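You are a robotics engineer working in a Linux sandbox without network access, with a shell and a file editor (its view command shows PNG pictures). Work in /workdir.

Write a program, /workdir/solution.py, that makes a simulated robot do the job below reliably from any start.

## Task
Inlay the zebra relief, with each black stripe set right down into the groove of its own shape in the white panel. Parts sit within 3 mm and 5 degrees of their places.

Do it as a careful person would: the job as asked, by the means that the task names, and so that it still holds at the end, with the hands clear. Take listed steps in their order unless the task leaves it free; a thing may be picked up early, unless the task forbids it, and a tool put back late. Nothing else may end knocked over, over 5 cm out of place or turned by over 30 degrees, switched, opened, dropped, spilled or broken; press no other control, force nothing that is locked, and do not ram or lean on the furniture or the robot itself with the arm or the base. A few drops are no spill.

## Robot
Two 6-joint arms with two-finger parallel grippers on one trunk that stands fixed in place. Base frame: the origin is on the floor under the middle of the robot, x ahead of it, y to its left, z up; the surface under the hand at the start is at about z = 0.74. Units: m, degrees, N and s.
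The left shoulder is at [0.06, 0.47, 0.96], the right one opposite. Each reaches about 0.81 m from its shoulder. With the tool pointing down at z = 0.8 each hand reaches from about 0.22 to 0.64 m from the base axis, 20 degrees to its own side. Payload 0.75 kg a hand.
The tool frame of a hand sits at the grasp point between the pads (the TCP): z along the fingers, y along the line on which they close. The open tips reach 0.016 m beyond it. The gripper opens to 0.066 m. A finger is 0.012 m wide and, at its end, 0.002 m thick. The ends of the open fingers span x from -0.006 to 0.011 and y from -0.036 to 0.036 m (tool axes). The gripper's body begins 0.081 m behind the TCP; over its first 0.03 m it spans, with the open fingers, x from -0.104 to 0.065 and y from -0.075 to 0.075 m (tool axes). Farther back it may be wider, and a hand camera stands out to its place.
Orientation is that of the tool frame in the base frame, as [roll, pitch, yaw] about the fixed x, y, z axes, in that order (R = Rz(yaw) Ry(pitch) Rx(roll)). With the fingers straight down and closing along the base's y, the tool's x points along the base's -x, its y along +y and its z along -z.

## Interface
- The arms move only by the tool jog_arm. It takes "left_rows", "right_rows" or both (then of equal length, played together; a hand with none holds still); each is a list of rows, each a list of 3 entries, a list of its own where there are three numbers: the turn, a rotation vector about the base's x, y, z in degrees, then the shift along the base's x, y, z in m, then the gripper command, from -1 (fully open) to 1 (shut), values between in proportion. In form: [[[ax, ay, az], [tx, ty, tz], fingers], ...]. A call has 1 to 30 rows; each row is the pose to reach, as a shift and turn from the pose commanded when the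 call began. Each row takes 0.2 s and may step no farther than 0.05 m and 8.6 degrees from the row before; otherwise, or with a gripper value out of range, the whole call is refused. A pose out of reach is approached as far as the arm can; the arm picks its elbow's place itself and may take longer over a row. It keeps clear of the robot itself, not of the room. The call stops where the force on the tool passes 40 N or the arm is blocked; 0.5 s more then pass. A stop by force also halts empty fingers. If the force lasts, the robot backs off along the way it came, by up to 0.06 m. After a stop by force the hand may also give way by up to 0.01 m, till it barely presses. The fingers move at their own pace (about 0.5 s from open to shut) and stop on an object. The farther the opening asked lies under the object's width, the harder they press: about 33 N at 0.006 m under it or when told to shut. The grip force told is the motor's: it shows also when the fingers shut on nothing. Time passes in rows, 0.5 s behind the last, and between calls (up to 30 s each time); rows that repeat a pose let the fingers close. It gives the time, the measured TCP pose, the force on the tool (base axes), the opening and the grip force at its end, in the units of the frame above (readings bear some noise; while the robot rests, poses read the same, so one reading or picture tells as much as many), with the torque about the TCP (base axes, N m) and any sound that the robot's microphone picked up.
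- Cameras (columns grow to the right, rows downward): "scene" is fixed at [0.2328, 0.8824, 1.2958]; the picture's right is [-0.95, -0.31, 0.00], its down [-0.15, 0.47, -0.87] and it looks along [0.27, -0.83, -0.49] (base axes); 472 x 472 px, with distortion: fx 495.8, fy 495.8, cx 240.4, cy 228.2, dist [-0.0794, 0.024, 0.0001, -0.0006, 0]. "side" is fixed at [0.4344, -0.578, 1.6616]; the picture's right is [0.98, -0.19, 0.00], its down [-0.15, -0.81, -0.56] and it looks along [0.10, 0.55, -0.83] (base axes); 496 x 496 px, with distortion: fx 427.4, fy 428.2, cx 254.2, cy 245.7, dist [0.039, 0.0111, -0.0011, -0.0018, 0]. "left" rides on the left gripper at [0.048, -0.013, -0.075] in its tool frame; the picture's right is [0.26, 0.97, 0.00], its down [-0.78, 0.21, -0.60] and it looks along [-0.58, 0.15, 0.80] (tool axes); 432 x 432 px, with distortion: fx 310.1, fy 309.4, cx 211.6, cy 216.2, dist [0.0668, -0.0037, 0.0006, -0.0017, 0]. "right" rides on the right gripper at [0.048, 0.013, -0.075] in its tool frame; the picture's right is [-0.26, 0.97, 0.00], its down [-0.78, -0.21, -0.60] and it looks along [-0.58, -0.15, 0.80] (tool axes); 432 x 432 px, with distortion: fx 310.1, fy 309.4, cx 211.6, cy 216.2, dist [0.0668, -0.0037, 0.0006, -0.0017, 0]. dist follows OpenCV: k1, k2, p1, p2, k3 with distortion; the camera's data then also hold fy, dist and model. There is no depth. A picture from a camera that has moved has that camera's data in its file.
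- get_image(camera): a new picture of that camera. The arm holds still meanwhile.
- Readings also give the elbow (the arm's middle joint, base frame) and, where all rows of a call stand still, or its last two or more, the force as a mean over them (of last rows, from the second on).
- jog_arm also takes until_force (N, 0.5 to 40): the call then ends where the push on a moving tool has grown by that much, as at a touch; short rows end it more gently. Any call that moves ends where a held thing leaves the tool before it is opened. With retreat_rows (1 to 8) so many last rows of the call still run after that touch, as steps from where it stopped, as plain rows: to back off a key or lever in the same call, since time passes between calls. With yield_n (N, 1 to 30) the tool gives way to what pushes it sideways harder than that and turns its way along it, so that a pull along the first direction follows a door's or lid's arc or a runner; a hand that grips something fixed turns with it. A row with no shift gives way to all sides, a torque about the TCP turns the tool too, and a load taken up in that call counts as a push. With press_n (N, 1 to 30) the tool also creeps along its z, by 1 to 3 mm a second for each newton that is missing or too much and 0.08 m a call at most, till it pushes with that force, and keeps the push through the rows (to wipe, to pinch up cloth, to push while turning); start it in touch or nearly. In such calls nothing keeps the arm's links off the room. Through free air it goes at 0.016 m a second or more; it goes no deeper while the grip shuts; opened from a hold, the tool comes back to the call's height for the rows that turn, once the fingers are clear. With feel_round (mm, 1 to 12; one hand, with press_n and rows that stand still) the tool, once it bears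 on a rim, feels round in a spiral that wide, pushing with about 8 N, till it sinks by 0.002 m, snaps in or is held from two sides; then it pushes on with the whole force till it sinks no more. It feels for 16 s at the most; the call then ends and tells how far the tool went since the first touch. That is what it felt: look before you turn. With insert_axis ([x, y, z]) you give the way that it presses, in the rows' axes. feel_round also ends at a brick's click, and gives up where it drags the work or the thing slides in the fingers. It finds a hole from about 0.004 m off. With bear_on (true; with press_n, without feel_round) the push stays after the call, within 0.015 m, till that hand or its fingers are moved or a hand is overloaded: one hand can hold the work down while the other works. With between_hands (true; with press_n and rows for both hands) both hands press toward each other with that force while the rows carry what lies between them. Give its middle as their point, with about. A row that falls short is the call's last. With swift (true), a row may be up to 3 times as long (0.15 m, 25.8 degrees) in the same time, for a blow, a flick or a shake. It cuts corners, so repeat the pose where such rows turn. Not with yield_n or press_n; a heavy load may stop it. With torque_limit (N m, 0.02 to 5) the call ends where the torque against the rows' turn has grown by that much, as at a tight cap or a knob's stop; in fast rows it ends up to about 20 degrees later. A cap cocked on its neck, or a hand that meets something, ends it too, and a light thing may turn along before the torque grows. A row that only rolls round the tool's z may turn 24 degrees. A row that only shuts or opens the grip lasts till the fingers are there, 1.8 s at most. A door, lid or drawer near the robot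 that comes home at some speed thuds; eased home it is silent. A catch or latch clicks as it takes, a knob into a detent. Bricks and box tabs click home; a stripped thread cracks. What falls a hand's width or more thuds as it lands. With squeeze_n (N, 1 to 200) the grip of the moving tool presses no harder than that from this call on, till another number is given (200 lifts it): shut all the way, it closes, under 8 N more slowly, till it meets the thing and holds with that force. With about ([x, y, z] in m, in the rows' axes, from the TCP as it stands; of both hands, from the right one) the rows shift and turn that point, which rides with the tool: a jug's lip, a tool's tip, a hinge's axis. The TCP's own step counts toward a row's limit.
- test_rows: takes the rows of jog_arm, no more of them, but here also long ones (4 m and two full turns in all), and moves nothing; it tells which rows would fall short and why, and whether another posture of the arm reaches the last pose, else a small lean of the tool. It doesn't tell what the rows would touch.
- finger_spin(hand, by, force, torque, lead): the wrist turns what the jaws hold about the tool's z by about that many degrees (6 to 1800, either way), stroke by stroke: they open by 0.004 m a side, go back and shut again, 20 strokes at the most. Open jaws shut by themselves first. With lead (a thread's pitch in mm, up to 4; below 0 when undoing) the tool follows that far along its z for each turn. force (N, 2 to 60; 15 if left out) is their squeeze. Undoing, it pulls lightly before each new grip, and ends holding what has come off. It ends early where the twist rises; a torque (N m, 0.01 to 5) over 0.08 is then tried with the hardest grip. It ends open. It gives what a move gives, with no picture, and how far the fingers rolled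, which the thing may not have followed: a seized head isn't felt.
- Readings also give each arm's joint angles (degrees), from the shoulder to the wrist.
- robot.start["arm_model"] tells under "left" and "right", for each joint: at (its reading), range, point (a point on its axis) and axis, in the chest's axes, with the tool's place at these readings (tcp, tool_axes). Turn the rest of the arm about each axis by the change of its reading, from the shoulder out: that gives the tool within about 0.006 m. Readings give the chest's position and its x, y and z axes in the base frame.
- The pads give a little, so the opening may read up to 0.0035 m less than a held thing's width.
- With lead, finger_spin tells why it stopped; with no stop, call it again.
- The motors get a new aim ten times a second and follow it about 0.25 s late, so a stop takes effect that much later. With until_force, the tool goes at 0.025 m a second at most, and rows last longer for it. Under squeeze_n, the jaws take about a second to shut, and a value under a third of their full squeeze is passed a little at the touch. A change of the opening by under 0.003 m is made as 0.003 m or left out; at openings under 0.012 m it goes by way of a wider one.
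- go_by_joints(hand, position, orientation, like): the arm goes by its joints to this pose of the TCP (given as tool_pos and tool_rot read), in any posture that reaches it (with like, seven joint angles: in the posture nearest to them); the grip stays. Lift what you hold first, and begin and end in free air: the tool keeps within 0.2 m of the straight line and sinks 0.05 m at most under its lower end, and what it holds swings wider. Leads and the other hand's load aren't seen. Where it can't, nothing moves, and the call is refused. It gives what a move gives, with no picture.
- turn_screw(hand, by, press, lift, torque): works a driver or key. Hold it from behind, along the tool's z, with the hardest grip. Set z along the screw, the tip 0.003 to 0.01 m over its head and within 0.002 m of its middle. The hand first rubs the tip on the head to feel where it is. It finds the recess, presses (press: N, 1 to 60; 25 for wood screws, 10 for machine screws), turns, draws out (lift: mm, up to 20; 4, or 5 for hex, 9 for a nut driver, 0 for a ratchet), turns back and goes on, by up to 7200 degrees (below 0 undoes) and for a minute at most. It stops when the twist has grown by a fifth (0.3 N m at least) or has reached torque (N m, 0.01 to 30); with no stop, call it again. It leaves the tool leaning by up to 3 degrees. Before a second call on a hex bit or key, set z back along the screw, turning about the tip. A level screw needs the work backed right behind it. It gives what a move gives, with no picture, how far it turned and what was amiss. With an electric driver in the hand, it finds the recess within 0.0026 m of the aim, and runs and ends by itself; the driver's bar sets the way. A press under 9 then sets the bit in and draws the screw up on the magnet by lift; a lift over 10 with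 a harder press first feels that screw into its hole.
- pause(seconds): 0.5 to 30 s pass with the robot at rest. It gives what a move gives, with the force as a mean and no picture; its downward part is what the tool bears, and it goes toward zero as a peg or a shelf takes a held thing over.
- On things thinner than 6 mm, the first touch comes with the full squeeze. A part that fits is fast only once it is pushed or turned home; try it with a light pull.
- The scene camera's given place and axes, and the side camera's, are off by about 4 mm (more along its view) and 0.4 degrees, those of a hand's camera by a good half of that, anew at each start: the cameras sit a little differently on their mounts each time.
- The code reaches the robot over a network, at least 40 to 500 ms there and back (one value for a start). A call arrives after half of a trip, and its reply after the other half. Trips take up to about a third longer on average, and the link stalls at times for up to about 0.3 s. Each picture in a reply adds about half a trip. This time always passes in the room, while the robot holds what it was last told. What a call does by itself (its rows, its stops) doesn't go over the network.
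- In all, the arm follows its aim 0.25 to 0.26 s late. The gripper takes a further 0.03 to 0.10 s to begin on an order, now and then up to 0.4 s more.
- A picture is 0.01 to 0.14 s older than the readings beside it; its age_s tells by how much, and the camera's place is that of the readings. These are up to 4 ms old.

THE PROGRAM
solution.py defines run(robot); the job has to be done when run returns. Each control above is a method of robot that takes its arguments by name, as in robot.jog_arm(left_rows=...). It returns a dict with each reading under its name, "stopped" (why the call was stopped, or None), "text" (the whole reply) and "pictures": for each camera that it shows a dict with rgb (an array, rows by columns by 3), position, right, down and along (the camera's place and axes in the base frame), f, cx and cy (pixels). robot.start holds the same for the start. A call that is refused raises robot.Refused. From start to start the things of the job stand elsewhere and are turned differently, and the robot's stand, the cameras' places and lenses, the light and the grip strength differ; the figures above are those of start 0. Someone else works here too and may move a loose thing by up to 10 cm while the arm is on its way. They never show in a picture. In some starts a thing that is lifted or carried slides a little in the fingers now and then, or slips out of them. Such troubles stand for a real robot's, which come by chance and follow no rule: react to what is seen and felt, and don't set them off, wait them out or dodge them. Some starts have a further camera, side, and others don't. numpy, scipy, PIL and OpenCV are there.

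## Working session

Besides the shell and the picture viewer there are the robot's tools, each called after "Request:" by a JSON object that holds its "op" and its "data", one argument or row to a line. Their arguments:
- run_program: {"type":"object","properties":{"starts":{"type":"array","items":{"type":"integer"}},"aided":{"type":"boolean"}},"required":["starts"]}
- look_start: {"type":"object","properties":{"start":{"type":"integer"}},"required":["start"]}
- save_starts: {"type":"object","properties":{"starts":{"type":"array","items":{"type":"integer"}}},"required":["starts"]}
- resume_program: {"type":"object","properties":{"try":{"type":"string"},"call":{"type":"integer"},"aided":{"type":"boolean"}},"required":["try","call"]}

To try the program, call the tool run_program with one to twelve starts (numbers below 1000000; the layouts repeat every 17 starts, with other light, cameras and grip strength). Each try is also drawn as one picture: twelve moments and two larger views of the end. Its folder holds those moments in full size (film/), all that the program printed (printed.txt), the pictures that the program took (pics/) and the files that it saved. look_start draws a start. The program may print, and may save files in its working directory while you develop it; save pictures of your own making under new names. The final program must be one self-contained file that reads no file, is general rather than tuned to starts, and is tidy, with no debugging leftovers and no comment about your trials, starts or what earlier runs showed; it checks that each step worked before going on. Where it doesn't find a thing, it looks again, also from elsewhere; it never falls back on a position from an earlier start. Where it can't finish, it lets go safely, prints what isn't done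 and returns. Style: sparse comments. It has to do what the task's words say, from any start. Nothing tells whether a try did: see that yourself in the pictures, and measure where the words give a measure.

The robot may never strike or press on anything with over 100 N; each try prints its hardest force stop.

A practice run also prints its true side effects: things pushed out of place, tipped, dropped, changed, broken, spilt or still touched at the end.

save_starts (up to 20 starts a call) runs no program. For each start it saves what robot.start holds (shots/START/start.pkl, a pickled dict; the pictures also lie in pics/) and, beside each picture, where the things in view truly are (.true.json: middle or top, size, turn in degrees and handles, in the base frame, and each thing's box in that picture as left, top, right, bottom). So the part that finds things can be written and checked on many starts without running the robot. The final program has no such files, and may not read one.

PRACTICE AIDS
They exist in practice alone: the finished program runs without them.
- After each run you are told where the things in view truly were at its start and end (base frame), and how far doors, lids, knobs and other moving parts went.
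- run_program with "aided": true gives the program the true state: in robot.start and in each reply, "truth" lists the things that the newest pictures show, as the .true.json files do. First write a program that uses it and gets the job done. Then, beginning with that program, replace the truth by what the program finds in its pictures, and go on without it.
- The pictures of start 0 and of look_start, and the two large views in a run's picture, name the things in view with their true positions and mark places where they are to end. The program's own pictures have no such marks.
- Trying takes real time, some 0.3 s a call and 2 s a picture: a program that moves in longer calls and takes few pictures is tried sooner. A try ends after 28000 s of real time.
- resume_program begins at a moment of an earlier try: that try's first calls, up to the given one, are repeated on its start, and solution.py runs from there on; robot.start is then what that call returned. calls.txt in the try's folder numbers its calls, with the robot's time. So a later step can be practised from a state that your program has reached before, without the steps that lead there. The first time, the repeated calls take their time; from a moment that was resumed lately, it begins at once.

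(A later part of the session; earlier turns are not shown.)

Request:
{"op": "run_program", "data": {
  "starts": [61701,61702,61703,61704,61705,61706,61707,61708,61709,61710,61711,61712]
}}

```text
start 61701: the program ran to its end; ended at 886 s after 524 calls; force stops 0; side effects: none; picture: runs/045_start61701/film.png
truly, at the start (base frame, m): zebra stripe middle [0.575, 0.26, 0.749], turned 141.0 degrees; zebra stripe middle [0.446, 0.295, 0.749], turned 11.0 degrees; zebra stripe middle [0.499, -0.195, 0.749], turned 6.0 degrees; zebra stripe middle [0.565, 0.386, 0.749], turned -35.0 degrees; zebra stripe middle [0.321, -0.235, 0.749], turned 94.0 degrees; zebra stripe middle [0.355, -0.41, 0.749], turned 114.0 degrees; zebra stripe middle [0.664, -0.387, 0.749], turned -60.0 degrees; zebra stripe middle [0.326, 0.241, 0.749], turned 54.0 degrees; zebra stripe middle [0.313, 0.36, 0.749], turned -117.0 degrees; zebra stripe middle [0.432, 0.426, 0.749], turned 102.0 degrees; zebra stripe middle [0.438, -0.227, 0.749], turned -97.0 degrees; zebra stripe middle [0.613, -0.2, 0.749], turned -112.0 degrees; zebra stripe middle [0.389, -0.24, 0.749], turned 96.0 degrees; grooved panel middle [0.492, 0.055, 0.751], turned -90.0 degrees; zebra leaflet middle [0.733, 0.089, 0.873], turned -89.0 degrees
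truly, at the end (base frame, m): zebra stripe middle [0.552, 0.18, 0.766], turned -89.0 degrees; zebra stripe middle [0.532, 0.161, 0.766], turned -89.0 degrees; zebra stripe middle [0.531, 0.109, 0.766], turned -89.0 degrees; zebra stripe middle [0.534, 0.047, 0.766], turned -89.0 degrees; zebra stripe middle [0.553, -0.013, 0.766], turned -89.0 degrees; zebra stripe middle [0.573, -0.023, 0.766], turned -88.0 degrees; zebra stripe middle [0.506, -0.049, 0.766], turned -89.0 degrees; zebra stripe middle [0.459, 0.16, 0.766], turned -89.0 degrees; zebra stripe middle [0.465, -0.001, 0.766], turned -89.0 degrees; zebra stripe middle [0.431, 0.143, 0.766], turned -89.0 degrees; zebra stripe middle [0.426, 0.031, 0.766], turned -89.0 degrees; zebra stripe middle [0.413, -0.046, 0.766], turned -89.0 degrees; zebra stripe middle [0.395, 0.093, 0.766], turned -89.0 degrees; flower heart middle [0.312, -0.505, 0.747], turned -90.0 degrees; small petal ring middle [0.382, -0.5, 0.744], turned -90.0 degrees; flower heart middle [0.312, -0.585, 0.747], turned -90.0 degrees
Setback: stripe 1 isn't where it was.
All the stripes are inlaid.

start 61702: the program ran to its end; ended at 1428 s after 743 calls; force stops 0; side effects: none; picture: runs/045_start61702/film.png
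truly, at the start (base frame, m): zebra stripe middle [0.566, 0.297, 0.749], turned -18.0 degrees; zebra stripe middle [0.487, 0.285, 0.749], turned 19.0 degrees; zebra stripe middle [0.565, -0.164, 0.749], turned 3.0 degrees; zebra stripe middle [0.679, 0.352, 0.749], turned -46.0 degrees; zebra stripe middle [0.392, -0.216, 0.749], turned 164.0 degrees; zebra stripe middle [0.521, -0.324, 0.749], turned 71.0 degrees; zebra stripe middle [0.648, -0.285, 0.749], turned 37.0 degrees; zebra stripe middle [0.389, 0.233, 0.749], turned -102.0 degrees; zebra stripe middle [0.333, 0.357, 0.749], turned -77.0 degrees; zebra stripe middle [0.411, 0.403, 0.749], turned 107.0 degrees; zebra stripe middle [0.52, -0.175, 0.749], turned -82.0 degrees; zebra stripe middle [0.634, -0.156, 0.749], turned -177.0 degrees; zebra stripe middle [0.405, -0.412, 0.749], turned 173.0 degrees; grooved panel middle [0.542, 0.055, 0.751], turned -90.0 degrees
truly, at the end (base frame, m): zebra stripe middle [0.604, 0.174, 0.766], turned -89.0 degrees; zebra stripe middle [0.583, 0.155, 0.766], turned -89.0 degrees; zebra stripe middle [0.582, 0.102, 0.766], turned -90.0 degrees; zebra stripe middle [0.583, 0.041, 0.766], turned -90.0 degrees; zebra stripe middle [0.601, -0.02, 0.766], turned -90.0 degrees; zebra stripe middle [0.621, -0.031, 0.766], turned -90.0 degrees; zebra stripe middle [0.553, -0.055, 0.766], turned -90.0 degrees; zebra stripe middle [0.51, 0.155, 0.766], turned -90.0 degrees; zebra stripe middle [0.515, -0.007, 0.766], turned -90.0 degrees; zebra stripe middle [0.481, 0.138, 0.766], turned -90.0 degrees; zebra stripe middle [0.475, 0.026, 0.766], turned -90.0 degrees; zebra stripe middle [0.46, -0.052, 0.766], turned -89.0 degrees; zebra stripe middle [0.445, 0.088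, 0.766], turned -90.0 degrees; flower heart middle [0.362, -0.505, 0.747], turned -90.0 degrees; small petal ring middle [0.432, -0.5, 0.744], turned -90.0 degrees; flower heart middle [0.362, -0.585, 0.747], turned -90.0 degrees
Setback: stripe 3 doesn't sit in its groove.
Setback: stripe 3 doesn't sit in its groove.
Setback: the left arm was stopped: stopped in row 5 (left hand): the held thing left the tool; the commanded pose is now the measured one.
Setback: stripe 2 doesn't sit in its groove.
Setback: stripe 7 doesn't sit in its groove.
Setback: stripe 11 doesn't sit in its groove.
All the stripes are inlaid.

start 61703: the program ran to its end; ended at 973 s after 568 calls; force stops 0; side effects: none; picture: runs/045_start61703/film.png
truly, at the start (base frame, m): zebra stripe middle [0.586, 0.232, 0.749], turned -94.0 degrees; zebra stripe middle [0.527, 0.349, 0.749], turned 12.0 degrees; zebra stripe middle [0.554, -0.246, 0.749], turned -16.0 degrees; zebra stripe middle [0.632, 0.317, 0.749], turned -14.0 degrees; zebra stripe middle [0.377, -0.229, 0.749], turned 77.0 degrees; zebra stripe middle [0.63, -0.274, 0.749], turned 174.0 degrees; zebra stripe middle [0.534, -0.381, 0.749], turned -58.0 degrees; zebra stripe middle [0.439, 0.276, 0.749], turned 73.0 degrees; zebra stripe middle [0.355, 0.355, 0.749], turned 62.0 degrees; zebra stripe middle [0.45, 0.419, 0.749], turned 90.0 degrees; zebra stripe middle [0.497, -0.162, 0.749], turned -82.0 degrees; zebra stripe middle [0.634, -0.182, 0.749], turned 116.0 degrees; zebra stripe middle [0.456, -0.289, 0.749], turned 83.0 degrees; grooved panel middle [0.542, 0.055, 0.751], turned -90.0 degrees
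truly, at the end (base frame, m): zebra stripe middle [0.596, 0.182, 0.766], turned -86.0 degrees; zebra stripe middle [0.576, 0.161, 0.766], turned -86.0 degrees; zebra stripe middle [0.579, 0.109, 0.766], turned -87.0 degrees; zebra stripe middle [0.583, 0.048, 0.766], turned -87.0 degrees; zebra stripe middle [0.605, -0.012, 0.766], turned -87.0 degrees; zebra stripe middle [0.625, -0.022, 0.766], turned -86.0 degrees; zebra stripe middle [0.559, -0.051, 0.766], turned -87.0 degrees; zebra stripe middle [0.504, 0.158, 0.766], turned -87.0 degrees; zebra stripe middle [0.518, -0.005, 0.766], turned -87.0 degrees; zebra stripe middle [0.476, 0.138, 0.766], turned -86.0 degrees; zebra stripe middle [0.477, 0.025, 0.766], turned -86.0 degrees; zebra stripe middle [0.466, -0.052, 0.766], turned -86.0 degrees; zebra stripe middle [0.443, 0.087, 0.766], turned -86.0 degrees; flower heart middle [0.362, -0.505, 0.747], turned -90.0 degrees; small petal ring middle [0.432, -0.5, 0.744], turned -90.0 degrees; flower heart middle [0.362, -0.585, 0.747], turned -90.0 degrees
Setback: the fingers didn't get hold of stripe 1.
Setback: stripe 1 doesn't sit in its groove.
All the stripes are inlaid.

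start 61704: the program ran to its end; ended at 967 s after 528 calls; force stops 0; side effects: none; picture: runs/045_start61704/film.png
truly, at the start (base frame, m): zebra stripe middle [0.572, 0.331, 0.749], turned 76.0 degrees; zebra stripe middle [0.436, 0.347, 0.749], turned 17.0 degrees; zebra stripe middle [0.509, -0.209, 0.749], turned -18.0 degrees; zebra stripe middle [0.519, 0.432, 0.749], turned -55.0 degrees; zebra stripe middle [0.295, -0.127, 0.749], turned 126.0 degrees; zebra stripe middle [0.465, -0.339, 0.749], turned 84.0 degrees; zebra stripe middle [0.579, -0.347, 0.749], turned -90.0 degrees; zebra stripe middle [0.385, 0.36, 0.749], turned 71.0 degrees; zebra stripe middle [0.304, 0.339, 0.749], turned -98.0 degrees; zebra stripe middle [0.373, 0.492, 0.749], turned 86.0 degrees; zebra stripe middle [0.393, -0.122, 0.749], turned -81.0 degrees; zebra stripe middle [0.572, -0.15, 0.749], turned -120.0 degrees; zebra stripe middle [0.388, -0.269, 0.749], turned 94.0 degrees; grooved panel middle [0.492, 0.105, 0.751], turned -90.0 degrees
truly, at the end (base frame, m): zebra stripe middle [0.554, 0.23, 0.766], turned -89.0 degrees; zebra stripe middle [0.533, 0.211, 0.766], turned -89.0 degrees; zebra stripe middle [0.531, 0.159, 0.766], turned -90.0 degrees; zebra stripe middle [0.532, 0.097, 0.766], turned -90.0 degrees; zebra stripe middle [0.55, 0.037, 0.766], turned -90.0 degrees; zebra stripe middle [0.57, 0.025, 0.766], turned -89.0 degrees; zebra stripe middle [0.503, 0.001, 0.766], turned -91.0 degrees; zebra stripe middle [0.46, 0.212, 0.766], turned -89.0 degrees; zebra stripe middle [0.465, 0.049, 0.766], turned -90.0 degrees; zebra stripe middle [0.431, 0.194, 0.766], turned -90.0 degrees; zebra stripe middle [0.425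, 0.082, 0.766], turned -90.0 degrees; zebra stripe middle [0.41, 0.005, 0.766], turned -90.0 degrees; zebra stripe middle [0.394, 0.144, 0.766], turned -90.0 degrees; flower heart middle [0.312, -0.455, 0.747], turned -90.0 degrees; small petal ring middle [0.382, -0.45, 0.744], turned -90.0 degrees; flower heart middle [0.312, -0.535, 0.747], turned -90.0 degrees
Setback: stripe 1 isn't where it was.
All the stripes are inlaid.

start 61705: the program ran to its end; ended at 1008 s after 602 calls; force stops 0; side effects: none; picture: runs/045_start61705/film.png
truly, at the start (base frame, m): zebra stripe middle [0.602, 0.317, 0.749], turned 36.0 degrees; zebra stripe middle [0.484, 0.332, 0.749], turned 14.0 degrees; zebra stripe middle [0.564, -0.172, 0.749], turned -3.0 degrees; zebra stripe middle [0.648, 0.449, 0.749], turned -139.0 degrees; zebra stripe middle [0.371, -0.168, 0.749], turned -99.0 degrees; zebra stripe middle [0.664, -0.208, 0.749], turned -152.0 degrees; zebra stripe middle [0.59, -0.322, 0.749], turned -89.0 degrees; zebra stripe middle [0.425, 0.303, 0.749], turned 106.0 degrees; zebra stripe middle [0.374, 0.421, 0.749], turned 95.0 degrees; zebra stripe middle [0.507, 0.465, 0.749], turned 77.0 degrees; zebra stripe middle [0.511, -0.123, 0.749], turned -79.0 degrees; zebra stripe middle [0.634, -0.106, 0.749], turned 45.0 degrees; zebra stripe middle [0.358, -0.307, 0.749], turned -106.0 degrees; grooved panel middle [0.542, 0.105, 0.751], turned -90.0 degrees
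truly, at the end (base frame, m): zebra stripe middle [0.607, 0.229, 0.766], turned -89.0 degrees; zebra stripe middle [0.586, 0.209, 0.766], turned -90.0 degrees; zebra stripe middle [0.586, 0.157, 0.766], turned -89.0 degrees; zebra stripe middle [0.588, 0.094, 0.766], turned -89.0 degrees; zebra stripe middle [0.607, 0.034, 0.766], turned -90.0 degrees; zebra stripe middle [0.627, 0.024, 0.766], turned -89.0 degrees; zebra stripe middle [0.559, -0.001, 0.766], turned -90.0 degrees; zebra stripe middle [0.514, 0.209, 0.766], turned -88.0 degrees; zebra stripe middle [0.52, 0.046, 0.766], turned -89.0 degrees; zebra stripe middle [0.485, 0.191, 0.766], turned -90.0 degrees; zebra stripe middle [0.481, 0.078, 0.766], turned -89.0 degrees; zebra stripe middle [0.467, 0.001, 0.766], turned -90.0 degrees; zebra stripe middle [0.449, 0.14, 0.766], turned -89.0 degrees; flower heart middle [0.362, -0.455, 0.747], turned -90.0 degrees; flower heart middle [0.362, -0.535, 0.747], turned -90.0 degrees; small petal ring middle [0.432, -0.45, 0.744], turned -90.0 degrees
Setback: stripe 10 doesn't go into its groove.
All the stripes are inlaid.

start 61706: the program ran to its end; ended at 1004 s after 487 calls; force stops 0; side effects: none; picture: runs/045_start61706/film.png
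truly, at the start (base frame, m): zebra stripe middle [0.545, 0.295, 0.749], turned 136.0 degrees; zebra stripe middle [0.473, 0.292, 0.749], turned 7.0 degrees; zebra stripe middle [0.492, -0.205, 0.749], turned 7.0 degrees; zebra stripe middle [0.526, 0.425, 0.749], turned 74.0 degrees; zebra stripe middle [0.305, -0.14, 0.749], turned 71.0 degrees; zebra stripe middle [0.501, -0.412, 0.749], turned -40.0 degrees; zebra stripe middle [0.617, -0.337, 0.749], turned -171.0 degrees; zebra stripe middle [0.334, 0.214, 0.749], turned 73.0 degrees; zebra stripe middle [0.321, 0.396, 0.749], turned 76.0 degrees; zebra stripe middle [0.413, 0.44, 0.749], turned 103.0 degrees; zebra stripe middle [0.421, -0.156, 0.749], turned 126.0 degrees; zebra stripe middle [0.573, -0.205, 0.749], turned 32.0 degrees; zebra stripe middle [0.414, -0.265, 0.749], turned 125.0 degrees; grooved panel middle [0.492, 0.055, 0.751], turned -90.0 degrees; zebra leaflet middle [0.72, 0.099, 0.873], turned -90.0 degrees
truly, at the end (base frame, m): zebra stripe middle [0.552, 0.18, 0.766], turned -88.0 degrees; zebra stripe middle [0.532, 0.16, 0.766], turned -89.0 degrees; zebra stripe middle [0.531, 0.109, 0.766], turned -89.0 degrees; zebra stripe middle [0.535, 0.046, 0.766], turned -89.0 degrees; zebra stripe middle [0.554, -0.013, 0.766], turned -89.0 degrees; zebra stripe middle [0.574, -0.024, 0.766], turned -88.0 degrees; zebra stripe middle [0.506, -0.05, 0.766], turned -89.0 degrees; zebra stripe middle [0.459, 0.159, 0.766], turned -88.0 degrees; zebra stripe middle [0.467, -0.003, 0.766], turned -89.0 degrees; zebra stripe middle [0.431, 0.141, 0.766], turned -88.0 degrees; zebra stripe middle [0.428, 0.028, 0.766], turned -89.0 degrees; zebra stripe middle [0.414, -0.049, 0.766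], turned -89.0 degrees; zebra stripe middle [0.395, 0.091, 0.766], turned -88.0 degrees; flower heart middle [0.312, -0.505, 0.747], turned -90.0 degrees; small petal ring middle [0.382, -0.5, 0.744], turned -90.0 degrees; flower heart middle [0.312, -0.585, 0.747], turned -90.0 degrees
Setback: stripe 4 isn't where it was.
All the stripes are inlaid.

start 61707: the program ran to its end; ended at 887 s after 511 calls; force stops 0; side effects: none; picture: runs/045_start61707/film.png
truly, at the start (base frame, m): zebra stripe middle [0.69, 0.28, 0.749], turned -106.0 degrees; zebra stripe middle [0.511, 0.313, 0.749], turned -5.0 degrees; zebra stripe middle [0.639, -0.252, 0.749], turned -6.0 degrees; zebra stripe middle [0.668, 0.39, 0.749], turned 5.0 degrees; zebra stripe middle [0.371, -0.27, 0.749], turned 64.0 degrees; zebra stripe middle [0.544, -0.261, 0.749], turned -75.0 degrees; zebra stripe middle [0.612, -0.374, 0.749], turned -104.0 degrees; zebra stripe middle [0.445, 0.271, 0.749], turned 99.0 degrees; zebra stripe middle [0.384, 0.354, 0.749], turned 90.0 degrees; zebra stripe middle [0.443, 0.405, 0.749], turned 89.0 degrees; zebra stripe middle [0.386, -0.12, 0.749], turned -68.0 degrees; zebra stripe middle [0.632, -0.147, 0.749], turned -13.0 degrees; zebra stripe middle [0.454, -0.279, 0.749], turned 86.0 degrees; grooved panel middle [0.542, 0.055, 0.751], turned -90.0 degrees
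truly, at the end (base frame, m): zebra stripe middle [0.606, 0.174, 0.766], turned -91.0 degrees; zebra stripe middle [0.585, 0.155, 0.766], turned -90.0 degrees; zebra stripe middle [0.583, 0.103, 0.766], turned -91.0 degrees; zebra stripe middle [0.583, 0.042, 0.766], turned -91.0 degrees; zebra stripe middle [0.6, -0.02, 0.766], turned -91.0 degrees; zebra stripe middle [0.62, -0.031, 0.766], turned -91.0 degrees; zebra stripe middle [0.552, -0.054, 0.766], turned -91.0 degrees; zebra stripe middle [0.513, 0.156, 0.766], turned -91.0 degrees; zebra stripe middle [0.514, -0.006, 0.766], turned -91.0 degrees; zebra stripe middle [0.483, 0.14, 0.766], turned -91.0 degrees; zebra stripe middle [0.476, 0.027, 0.766], turned -91.0 degrees; zebra stripe middle [0.458, -0.048, 0.766], turned -91.0 degrees; zebra stripe middle [0.445, 0.092, 0.766], turned -91.0 degrees; flower heart middle [0.362, -0.505, 0.747], turned -90.0 degrees; small petal ring middle [0.432, -0.5, 0.744], turned -90.0 degrees; flower heart middle [0.362, -0.585, 0.747], turned -90.0 degrees
All the stripes are inlaid.

start 61708: the program ran to its end; ended at 988 s after 560 calls; force stops 0; side effects: none; picture: runs/045_start61708/film.png
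truly, at the start (base frame, m): zebra stripe middle [0.579, 0.317, 0.749], turned 14.0 degrees; zebra stripe middle [0.448, 0.346, 0.749], turned 2.0 degrees; zebra stripe middle [0.503, -0.164, 0.749], turned -3.0 degrees; zebra stripe middle [0.555, 0.417, 0.749], turned -72.0 degrees; zebra stripe middle [0.374, -0.136, 0.749], turned 86.0 degrees; zebra stripe middle [0.47, -0.311, 0.749], turned -153.0 degrees; zebra stripe middle [0.682, -0.181, 0.749], turned 143.0 degrees; zebra stripe middle [0.302, 0.247, 0.749], turned -154.0 degrees; zebra stripe middle [0.336, 0.481, 0.749], turned -95.0 degrees; zebra stripe middle [0.429, 0.454, 0.749], turned 100.0 degrees; zebra stripe middle [0.452, -0.121, 0.749], turned -84.0 degrees; zebra stripe middle [0.554, -0.13, 0.749], turned -107.0 degrees; zebra stripe middle [0.349, -0.266, 0.749], turned 3.0 degrees; grooved panel middle [0.492, 0.105, 0.751], turned -90.0 degrees; zebra leaflet middle [0.728, 0.102, 0.873], turned -91.0 degrees
truly, at the end (base frame, m): zebra stripe middle [0.553, 0.232, 0.766], turned -89.0 degrees; zebra stripe middle [0.533, 0.212, 0.766], turned -88.0 degrees; zebra stripe middle [0.532, 0.16, 0.766], turned -89.0 degrees; zebra stripe middle [0.535, 0.099, 0.766], turned -89.0 degrees; zebra stripe middle [0.554, 0.038, 0.766], turned -89.0 degrees; zebra stripe middle [0.574, 0.028, 0.766], turned -89.0 degrees; zebra stripe middle [0.506, 0.003, 0.766], turned -89.0 degrees; zebra stripe middle [0.46, 0.211, 0.766], turned -88.0 degrees; zebra stripe middle [0.467, 0.05, 0.766], turned -89.0 degrees; zebra stripe middle [0.431, 0.194, 0.766], turned -89.0 degrees; zebra stripe middle [0.427, 0.081, 0.766], turned -88.0 degrees; zebra stripe middle [0.413, 0.004, 0.766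], turned -89.0 degrees; zebra stripe middle [0.395, 0.143, 0.766], turned -89.0 degrees; flower heart middle [0.312, -0.455, 0.747], turned -90.0 degrees; small petal ring middle [0.382, -0.45, 0.744], turned -90.0 degrees; flower heart middle [0.312, -0.535, 0.747], turned -90.0 degrees
All the stripes are inlaid.

start 61709: the program ran to its end; ended at 849 s after 477 calls; force stops 0; side effects: none; picture: runs/045_start61709/film.png
truly, at the start (base frame, m): zebra stripe middle [0.651, 0.27, 0.749], turned -5.0 degrees; zebra stripe middle [0.491, 0.279, 0.749], turned 17.0 degrees; zebra stripe middle [0.647, -0.254, 0.749], turned 14.0 degrees; zebra stripe middle [0.677, 0.413, 0.749], turned -42.0 degrees; zebra stripe middle [0.357, -0.236, 0.749], turned -131.0 degrees; zebra stripe middle [0.51, -0.166, 0.749], turned 121.0 degrees; zebra stripe middle [0.596, -0.369, 0.749], turned 141.0 degrees; zebra stripe middle [0.439, 0.275, 0.749], turned 78.0 degrees; zebra stripe middle [0.369, 0.339, 0.749], turned 70.0 degrees; zebra stripe middle [0.558, 0.402, 0.749], turned 65.0 degrees; zebra stripe middle [0.376, -0.064, 0.749], turned -66.0 degrees; zebra stripe middle [0.67, -0.164, 0.749], turned 0.0 degrees; zebra stripe middle [0.455, -0.288, 0.749], turned 94.0 degrees; grooved panel middle [0.542, 0.055, 0.751], turned -90.0 degrees
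truly, at the end (base frame, m): zebra stripe middle [0.597, 0.18, 0.766], turned -88.0 degrees; zebra stripe middle [0.577, 0.16, 0.766], turned -87.0 degrees; zebra stripe middle [0.579, 0.108, 0.766], turned -87.0 degrees; zebra stripe middle [0.583, 0.046, 0.766], turned -87.0 degrees; zebra stripe middle [0.604, -0.013, 0.766], turned -87.0 degrees; zebra stripe middle [0.624, -0.023, 0.766], turned -87.0 degrees; zebra stripe middle [0.557, -0.05, 0.766], turned -88.0 degrees; zebra stripe middle [0.505, 0.157, 0.766], turned -86.0 degrees; zebra stripe middle [0.517, -0.005, 0.766], turned -88.0 degrees; zebra stripe middle [0.477, 0.138, 0.766], turned -87.0 degrees; zebra stripe middle [0.476, 0.025, 0.766], turned -88.0 degrees; zebra stripe middle [0.464, -0.051, 0.766], turned -87.0 degrees; zebra stripe middle [0.442, 0.087, 0.766], turned -87.0 degrees; flower heart middle [0.362, -0.505, 0.747], turned -90.0 degrees; small petal ring middle [0.432, -0.5, 0.744], turned -90.0 degrees; flower heart middle [0.362, -0.585, 0.747], turned -90.0 degrees
All the stripes are inlaid.

start 61710: the program ran to its end; ended at 1097 s after 638 calls; force stops 0; side effects: none; picture: runs/045_start61710/film.png
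truly, at the start (base frame, m): zebra stripe middle [0.624, 0.298, 0.749], turned -145.0 degrees; zebra stripe middle [0.484, 0.285, 0.749], turned 12.0 degrees; zebra stripe middle [0.569, -0.213, 0.749], turned -11.0 degrees; zebra stripe middle [0.555, 0.407, 0.749], turned -41.0 degrees; zebra stripe middle [0.336, -0.221, 0.749], turned -133.0 degrees; zebra stripe middle [0.494, -0.322, 0.749], turned 113.0 degrees; zebra stripe middle [0.721, -0.372, 0.749], turned -32.0 degrees; zebra stripe middle [0.351, 0.18, 0.749], turned 79.0 degrees; zebra stripe middle [0.354, 0.364, 0.749], turned -129.0 degrees; zebra stripe middle [0.453, 0.421, 0.749], turned 96.0 degrees; zebra stripe middle [0.505, -0.177, 0.749], turned -65.0 degrees; zebra stripe middle [0.673, -0.16, 0.749], turned -84.0 degrees; zebra stripe middle [0.397, -0.375, 0.749], turned -165.0 degrees; grooved panel middle [0.542, 0.055, 0.751], turned -90.0 degrees
truly, at the end (base frame, m): zebra stripe middle [0.602, 0.176, 0.766], turned -89.0 degrees; zebra stripe middle [0.582, 0.157, 0.766], turned -90.0 degrees; zebra stripe middle [0.581, 0.105, 0.766], turned -89.0 degrees; zebra stripe middle [0.582, 0.043, 0.766], turned -90.0 degrees; zebra stripe middle [0.6, -0.017, 0.766], turned -90.0 degrees; zebra stripe middle [0.62, -0.028, 0.766], turned -89.0 degrees; zebra stripe middle [0.552, -0.053, 0.766], turned -90.0 degrees; zebra stripe middle [0.509, 0.157, 0.766], turned -89.0 degrees; zebra stripe middle [0.513, -0.006, 0.766], turned -90.0 degrees; zebra stripe middle [0.48, 0.139, 0.766], turned -89.0 degrees; zebra stripe middle [0.475, 0.027, 0.766], turned -90.0 degrees; zebra stripe middle [0.46, -0.05, 0.766], turned -90.0 degrees; zebra stripe middle [0.443, 0.089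, 0.766], turned -90.0 degrees; flower heart middle [0.362, -0.505, 0.747], turned -90.0 degrees; small petal ring middle [0.432, -0.5, 0.744], turned -90.0 degrees; flower heart middle [0.362, -0.585, 0.747], turned -90.0 degrees
Setback: the right arm was stopped: stopped in row 5 (right hand): the held thing left the tool; the commanded pose is now the measured one.
Setback: the right arm was stopped: stopped in row 4 (right hand): the held thing left the tool; the commanded pose is now the measured one.
All the stripes are inlaid.

start 61711: the program ran to its end; ended at 1429 s after 718 calls; force stops 0; side effects: none; picture: runs/045_start61711/film.png
truly, at the start (base frame, m): zebra stripe middle [0.487, 0.313, 0.749], turned 107.0 degrees; zebra stripe middle [0.386, 0.347, 0.749], turned 17.0 degrees; zebra stripe middle [0.468, -0.214, 0.749], turned -3.0 degrees; zebra stripe middle [0.465, 0.438, 0.749], turned -37.0 degrees; zebra stripe middle [0.272, -0.106, 0.749], turned 99.0 degrees; zebra stripe middle [0.423, -0.284, 0.749], turned 89.0 degrees; zebra stripe middle [0.559, -0.36, 0.749], turned 160.0 degrees; zebra stripe middle [0.259, 0.305, 0.749], turned 97.0 degrees; zebra stripe middle [0.281, 0.45, 0.749], turned 99.0 degrees; zebra stripe middle [0.347, 0.466, 0.749], turned 84.0 degrees; zebra stripe middle [0.385, -0.114, 0.749], turned -79.0 degrees; zebra stripe middle [0.521, -0.103, 0.749], turned -51.0 degrees; zebra stripe middle [0.34, -0.247, 0.749], turned 63.0 degrees; grooved panel middle [0.442, 0.105, 0.751], turned -90.0 degrees; zebra leaflet middle [0.689, 0.151, 0.873], turned -87.0 degrees
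truly, at the end (base frame, m): zebra stripe middle [0.51, 0.232, 0.766], turned -90.0 degrees; zebra stripe middle [0.489, 0.212, 0.766], turned -89.0 degrees; zebra stripe middle [0.487, 0.16, 0.766], turned -90.0 degrees; zebra stripe middle [0.489, 0.099, 0.766], turned -89.0 degrees; zebra stripe middle [0.508, 0.037, 0.766], turned -89.0 degrees; zebra stripe middle [0.528, 0.027, 0.766], turned -91.0 degrees; zebra stripe middle [0.461, 0.003, 0.766], turned -89.0 degrees; zebra stripe middle [0.417, 0.212, 0.766], turned -90.0 degrees; zebra stripe middle [0.422, 0.05, 0.766], turned -89.0 degrees; zebra stripe middle [0.388, 0.195, 0.766], turned -89.0 degrees; zebra stripe middle [0.382, 0.082, 0.766], turned -89.0 degrees; zebra stripe middle [0.368, 0.006, 0.766], turned -90.0 degrees; zebra stripe middle [0.351, 0.145, 0.766], turned -89.0 degrees; small petal ring middle [0.332, -0.45, 0.744], turned -90.0 degrees; flower heart middle [0.262, -0.455, 0.747], turned -90.0 degrees; wide petal ring middle [0.417, -0.445, 0.744], turned -90.0 degrees
Setback: stripe 4 doesn't sit in its groove.
Setback: the fingers didn't get hold of stripe 7.
Setback: stripe 10 doesn't go into its groove.
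All the stripes are inlaid.

start 61712: the program ran to its end; ended at 983 s after 575 calls; force stops 0; side effects: none; picture: runs/045_start61712/film.png
truly, at the start (base frame, m): zebra stripe middle [0.643, 0.275, 0.749], turned -25.0 degrees; zebra stripe middle [0.496, 0.299, 0.749], turned -4.0 degrees; zebra stripe middle [0.572, -0.237, 0.749], turned -3.0 degrees; zebra stripe middle [0.604, 0.379, 0.749], turned -13.0 degrees; zebra stripe middle [0.348, -0.218, 0.749], turned 103.0 degrees; zebra stripe middle [0.498, -0.256, 0.749], turned 72.0 degrees; zebra stripe middle [0.648, -0.291, 0.749], turned -97.0 degrees; zebra stripe middle [0.384, 0.238, 0.749], turned 95.0 degrees; zebra stripe middle [0.349, 0.368, 0.749], turned 93.0 degrees; zebra stripe middle [0.459, 0.428, 0.749], turned -77.0 degrees; zebra stripe middle [0.468, -0.17, 0.749], turned 159.0 degrees; zebra stripe middle [0.639, -0.175, 0.749], turned 29.0 degrees; zebra stripe middle [0.44, -0.373, 0.749], turned -86.0 degrees; grooved panel middle [0.542, 0.055, 0.751], turned -90.0 degrees
truly, at the end (base frame, m): zebra stripe middle [0.599, 0.181, 0.766], turned -89.0 degrees; zebra stripe middle [0.578, 0.162, 0.766], turned -88.0 degrees; zebra stripe middle [0.579, 0.109, 0.766], turned -88.0 degrees; zebra stripe middle [0.581, 0.047, 0.766], turned -88.0 degrees; zebra stripe middle [0.602, -0.012, 0.766], turned -88.0 degrees; zebra stripe middle [0.621, -0.022, 0.766], turned -88.0 degrees; zebra stripe middle [0.554, -0.049, 0.766], turned -88.0 degrees; zebra stripe middle [0.506, 0.16, 0.766], turned -88.0 degrees; zebra stripe middle [0.515, -0.002, 0.766], turned -88.0 degrees; zebra stripe middle [0.477, 0.142, 0.766], turned -88.0 degrees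; zebra stripe middle [0.474, 0.03, 0.766], turned -88.0 degrees; zebra stripe middle [0.461, -0.048, 0.766], turned -88.0 degrees; zebra stripe middle [0.442, 0.091, 0.766], turned -88.0 degrees; flower heart middle [0.362, -0.505, 0.747], turned -90.0 degrees; small petal ring middle [0.432, -0.5, 0.744], turned -90.0 degrees; flower heart middle [0.362, -0.585, 0.747], turned -90.0 degrees
Setback: the fingers didn't get hold of stripe 0.
Setback: something is in the way at stripe 2.
All the stripes are inlaid.
```

```bash
cd /workdir; cmp solution.py dev/solution_final_045.py && echo same; ls runs | tail -14; ls runs/045_start61701 runs/045_start61701/film | head -40
```

```text
same
044_start153
044_start158
045_start61701
045_start61702
045_start61703
045_start61704
045_start61705
045_start61706
045_start61707
045_start61708
045_start61709
045_start61710
045_start61711
045_start61712
runs/045_start61701:
calls.txt
film
film.png
pics
printed.txt
solution.py

runs/045_start61701/film:
00_0s.png
01_33s.png
02_60s.png
03_120s.png
04_150s.png
05_225s.png
06_282s.png
07_393s.png
08_488s.png
09_676s.png
10_793s.png
11_886s.png
```

View /workdir/runs/045_start61702/film.png

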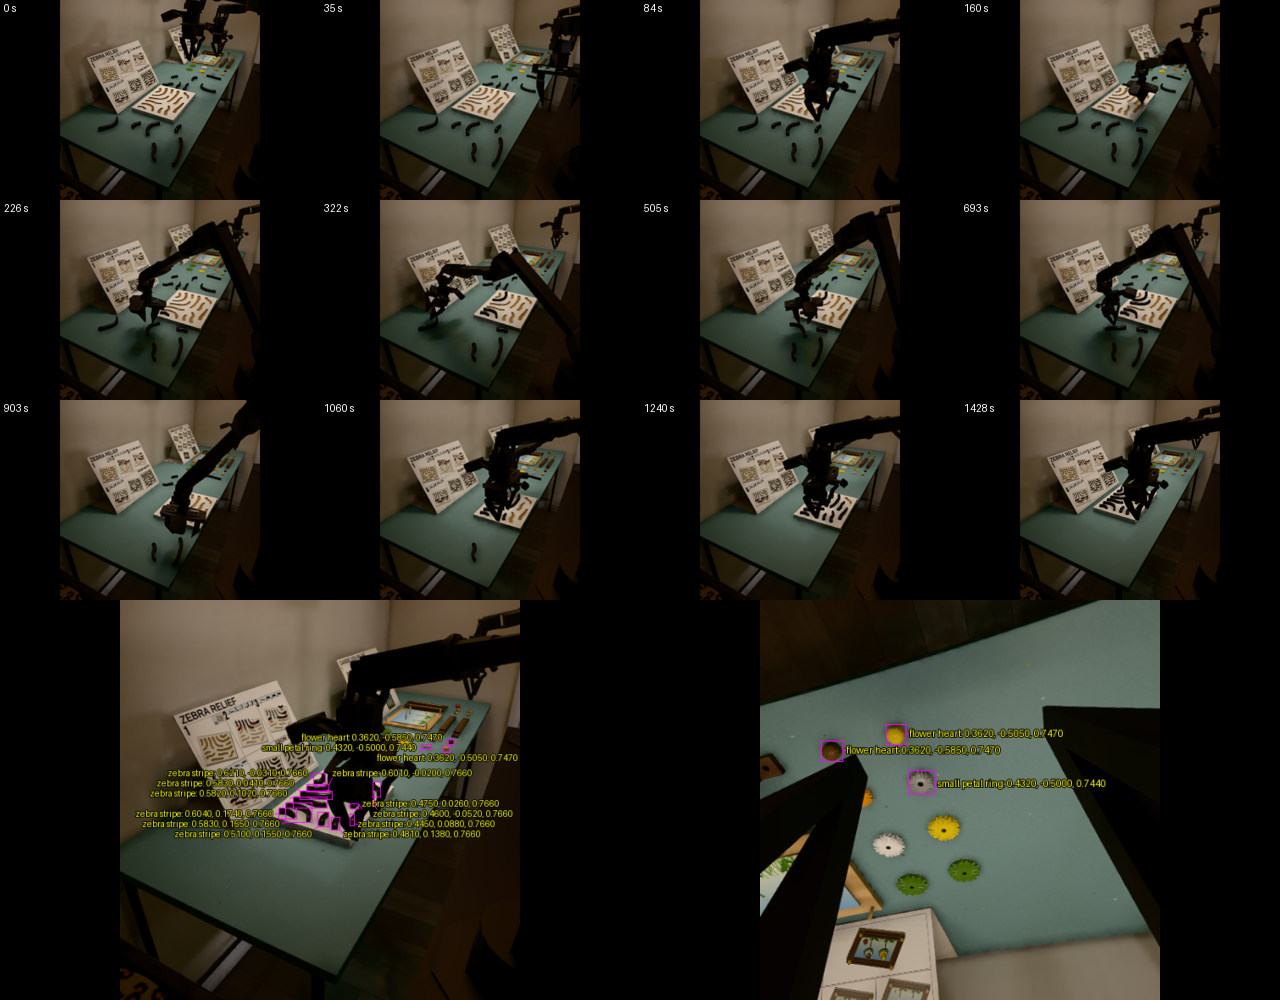

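```bash
cd /workdir; cat > dev/fit45.py <<'E'
import numpy as np, sys
sys.path.insert(0,'.')
import solution as S
ends = {
61701:"552 180 89;532 161 89;531 109 89;534 47 89;553 -13 89;573 -23 88;506 -49 89;459 160 89;465 -1 89;431 143 89;426 31 89;413 -46 89;395 93 89",
61702:"604 174 89;583 155 89;582 102 90;583 41 90;601 -20 90;621 -31 90;553 -55 90;510 155 90;515 -7 90;481 138 90;475 26 90;460 -52 89;445 88 90",
61703:"596 182 86;576 161 86;579 109 87;583 48 87;605 -12 87;625 -22 86;559 -51 87;504 158 87;518 -5 87;476 138 86;477 25 86;466 -52 86;443 87 86",
61704:"554 230 89;533 211 89;531 159 90;532 97 90;550 37 90;570 25 89;503 1 91;460 212 89;465 49 90;431 194 90;425 82 90;410 5 90;394 144 90",
61705:"607 229 89;586 209 90;586 157 89;588 94 89;607 34 90;627 24 89;559 -1 90;514 209 88;520 46 89;485 191 90;481 78 89;467 1 90;449 140 89",
61706:"552 180 88;532 160 89;531 109 89;535 46 89;554 -13 89;574 -24 88;506 -50 89;459 159 88;467 -3 89;431 141 88;428 28 89;414 -49 89;395 91 88",
61707:"606 174 91;585 155 90;583 103 91;583 42 91;600 -20 91;620 -31 91;552 -54 91;513 156 91;514 -6 91;483 140 91;476 27 91;458 -48 91;445 92 91",
61708:"553 232 89;533 212 88;532 160 89;535 99 89;554 38 89;574 28 89;506 3 89;460 211 88;467 50 89;431 194 89;427 81 88;413 4 89;395 143 89",
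61709:"597 180 88;577 160 87;579 108 87;583 46 87;604 -13 87;624 -23 87;557 -50 88;505 157 86;517 -5 88;477 138 87;476 25 88;464 -51 87;442 87 87",
61710:"602 176 89;582 157 90;581 105 89;582 43 90;600 -17 90;620 -28 89;552 -53 90;509 157 89;513 -6 90;480 139 89;475 27 90;460 -50 90;443 89 90",
61711:"510 232 90;489 212 89;487 160 90;489 99 89;508 37 89;528 27 91;461 3 89;417 212 90;422 50 89;388 195 89;382 82 89;368 6 90;351 145 89",
61712:"599 181 89;578 162 88;579 109 88;581 47 88;602 -12 88;621 -22 88;554 -49 88;506 160 88;515 -2 88;477 142 88;474 30 88;461 -48 88;442 91 88"}
start={61701:(492,55),61702:(542,55),61703:(542,55),61704:(492,105),61705:(542,105),61706:(492,55),61707:(542,55),61708:(492,105),61709:(542,55),61710:(542,55),61711:(442,105),61712:(542,55)}
ref=np.array([(g.min(0)+g.max(0))/2 for g in S.GROOVES])*1000
for k,t in ends.items():
    a=np.array([[float(x) for x in r.split()] for r in t.split(';')]); p=a[:,:2]
    zr=(ref-ref.mean(0))@[1,1j]; zp=(p-p.mean(0))@[1,1j]; th=np.angle((zp*zr.conj()).sum())
    res=np.abs(zp-zr*np.exp(1j*th)); c=p.mean(0)@[1,1j]-(ref.mean(0)@[1,1j])*np.exp(1j*th)
    print(k,'worst mm %.1f'%res.max(),'worst deg %.1f'%np.abs(90-a[:,2]-np.degrees(th)).max(),'panel off mm %.0f turn %.1f'%(abs(c-complex(*start[k])),np.degrees(th)))
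E
python dev/fit45.py
python - <<'E'
from PIL import Image
import glob
ims=[]
for d in sorted(glob.glob('/workdir/runs/045_start*')):
    f=sorted(glob.glob(d+'/film/*.png'))[-1]; ims.append(Image.open(f).convert('RGB').resize((400,400)))
m=Image.new('RGB',(1600,1200))
for i,im in enumerate(ims): m.paste(im,(i%4*400,i//4*400))
m.save('/workdir/view/ends045.png')
ims=[]
for d in sorted(glob.glob('/workdir/runs/045_start*')):
    f=sorted(glob.glob(d+'/pics/*.png'))[-1]; ims.append(Image.open(f).convert('RGB').resize((400,400)))
m=Image.new('RGB',(1600,1200))
for i,im in enumerate(ims): m.paste(im,(i%4*400,i//4*400))
m.save('/workdir/view/last045.png')
E
for d in runs/045_start*; do echo $d $(grep -ciE "thud|crack" $d/calls.txt); done; tail -5 runs/045_start61702/calls.txt | cut -c1-200
```

```text
61701 worst mm 1.1 worst deg 1.0 panel off mm 6 turn 1.0
61702 worst mm 0.8 worst deg 0.9 panel off mm 8 turn 0.1
61703 worst mm 0.9 worst deg 0.5 panel off mm 6 turn 3.5
61704 worst mm 1.1 worst deg 1.1 panel off mm 7 turn 0.1
61705 worst mm 1.0 worst deg 1.1 panel off mm 2 turn 0.9
61706 worst mm 1.0 worst deg 0.5 panel off mm 5 turn 1.5
61707 worst mm 1.1 worst deg 0.9 panel off mm 7 turn -0.9
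61708 worst mm 1.1 worst deg 0.8 panel off mm 5 turn 1.2
61709 worst mm 1.2 worst deg 1.1 panel off mm 7 turn 2.9
61710 worst mm 0.9 worst deg 0.6 panel off mm 8 turn 0.4
61711 worst mm 1.1 worst deg 1.5 panel off mm 3 turn 0.5
61712 worst mm 0.9 worst deg 0.7 panel off mm 8 turn 1.7
runs/045_start61701 0
runs/045_start61702 0
runs/045_start61703 0
runs/045_start61704 0
runs/045_start61705 0
runs/045_start61706 0
runs/045_start61707 0
runs/045_start61708 0
runs/045_start61709 0
runs/045_start61710 0
runs/045_start61711 0
runs/045_start61712 0
739 1416.1 s jog_arm
740 1418.1 s jog_arm
741 1423.0 s jog_arm
742 1423.3 s get_image
743 1427.5 s jog_arm
```

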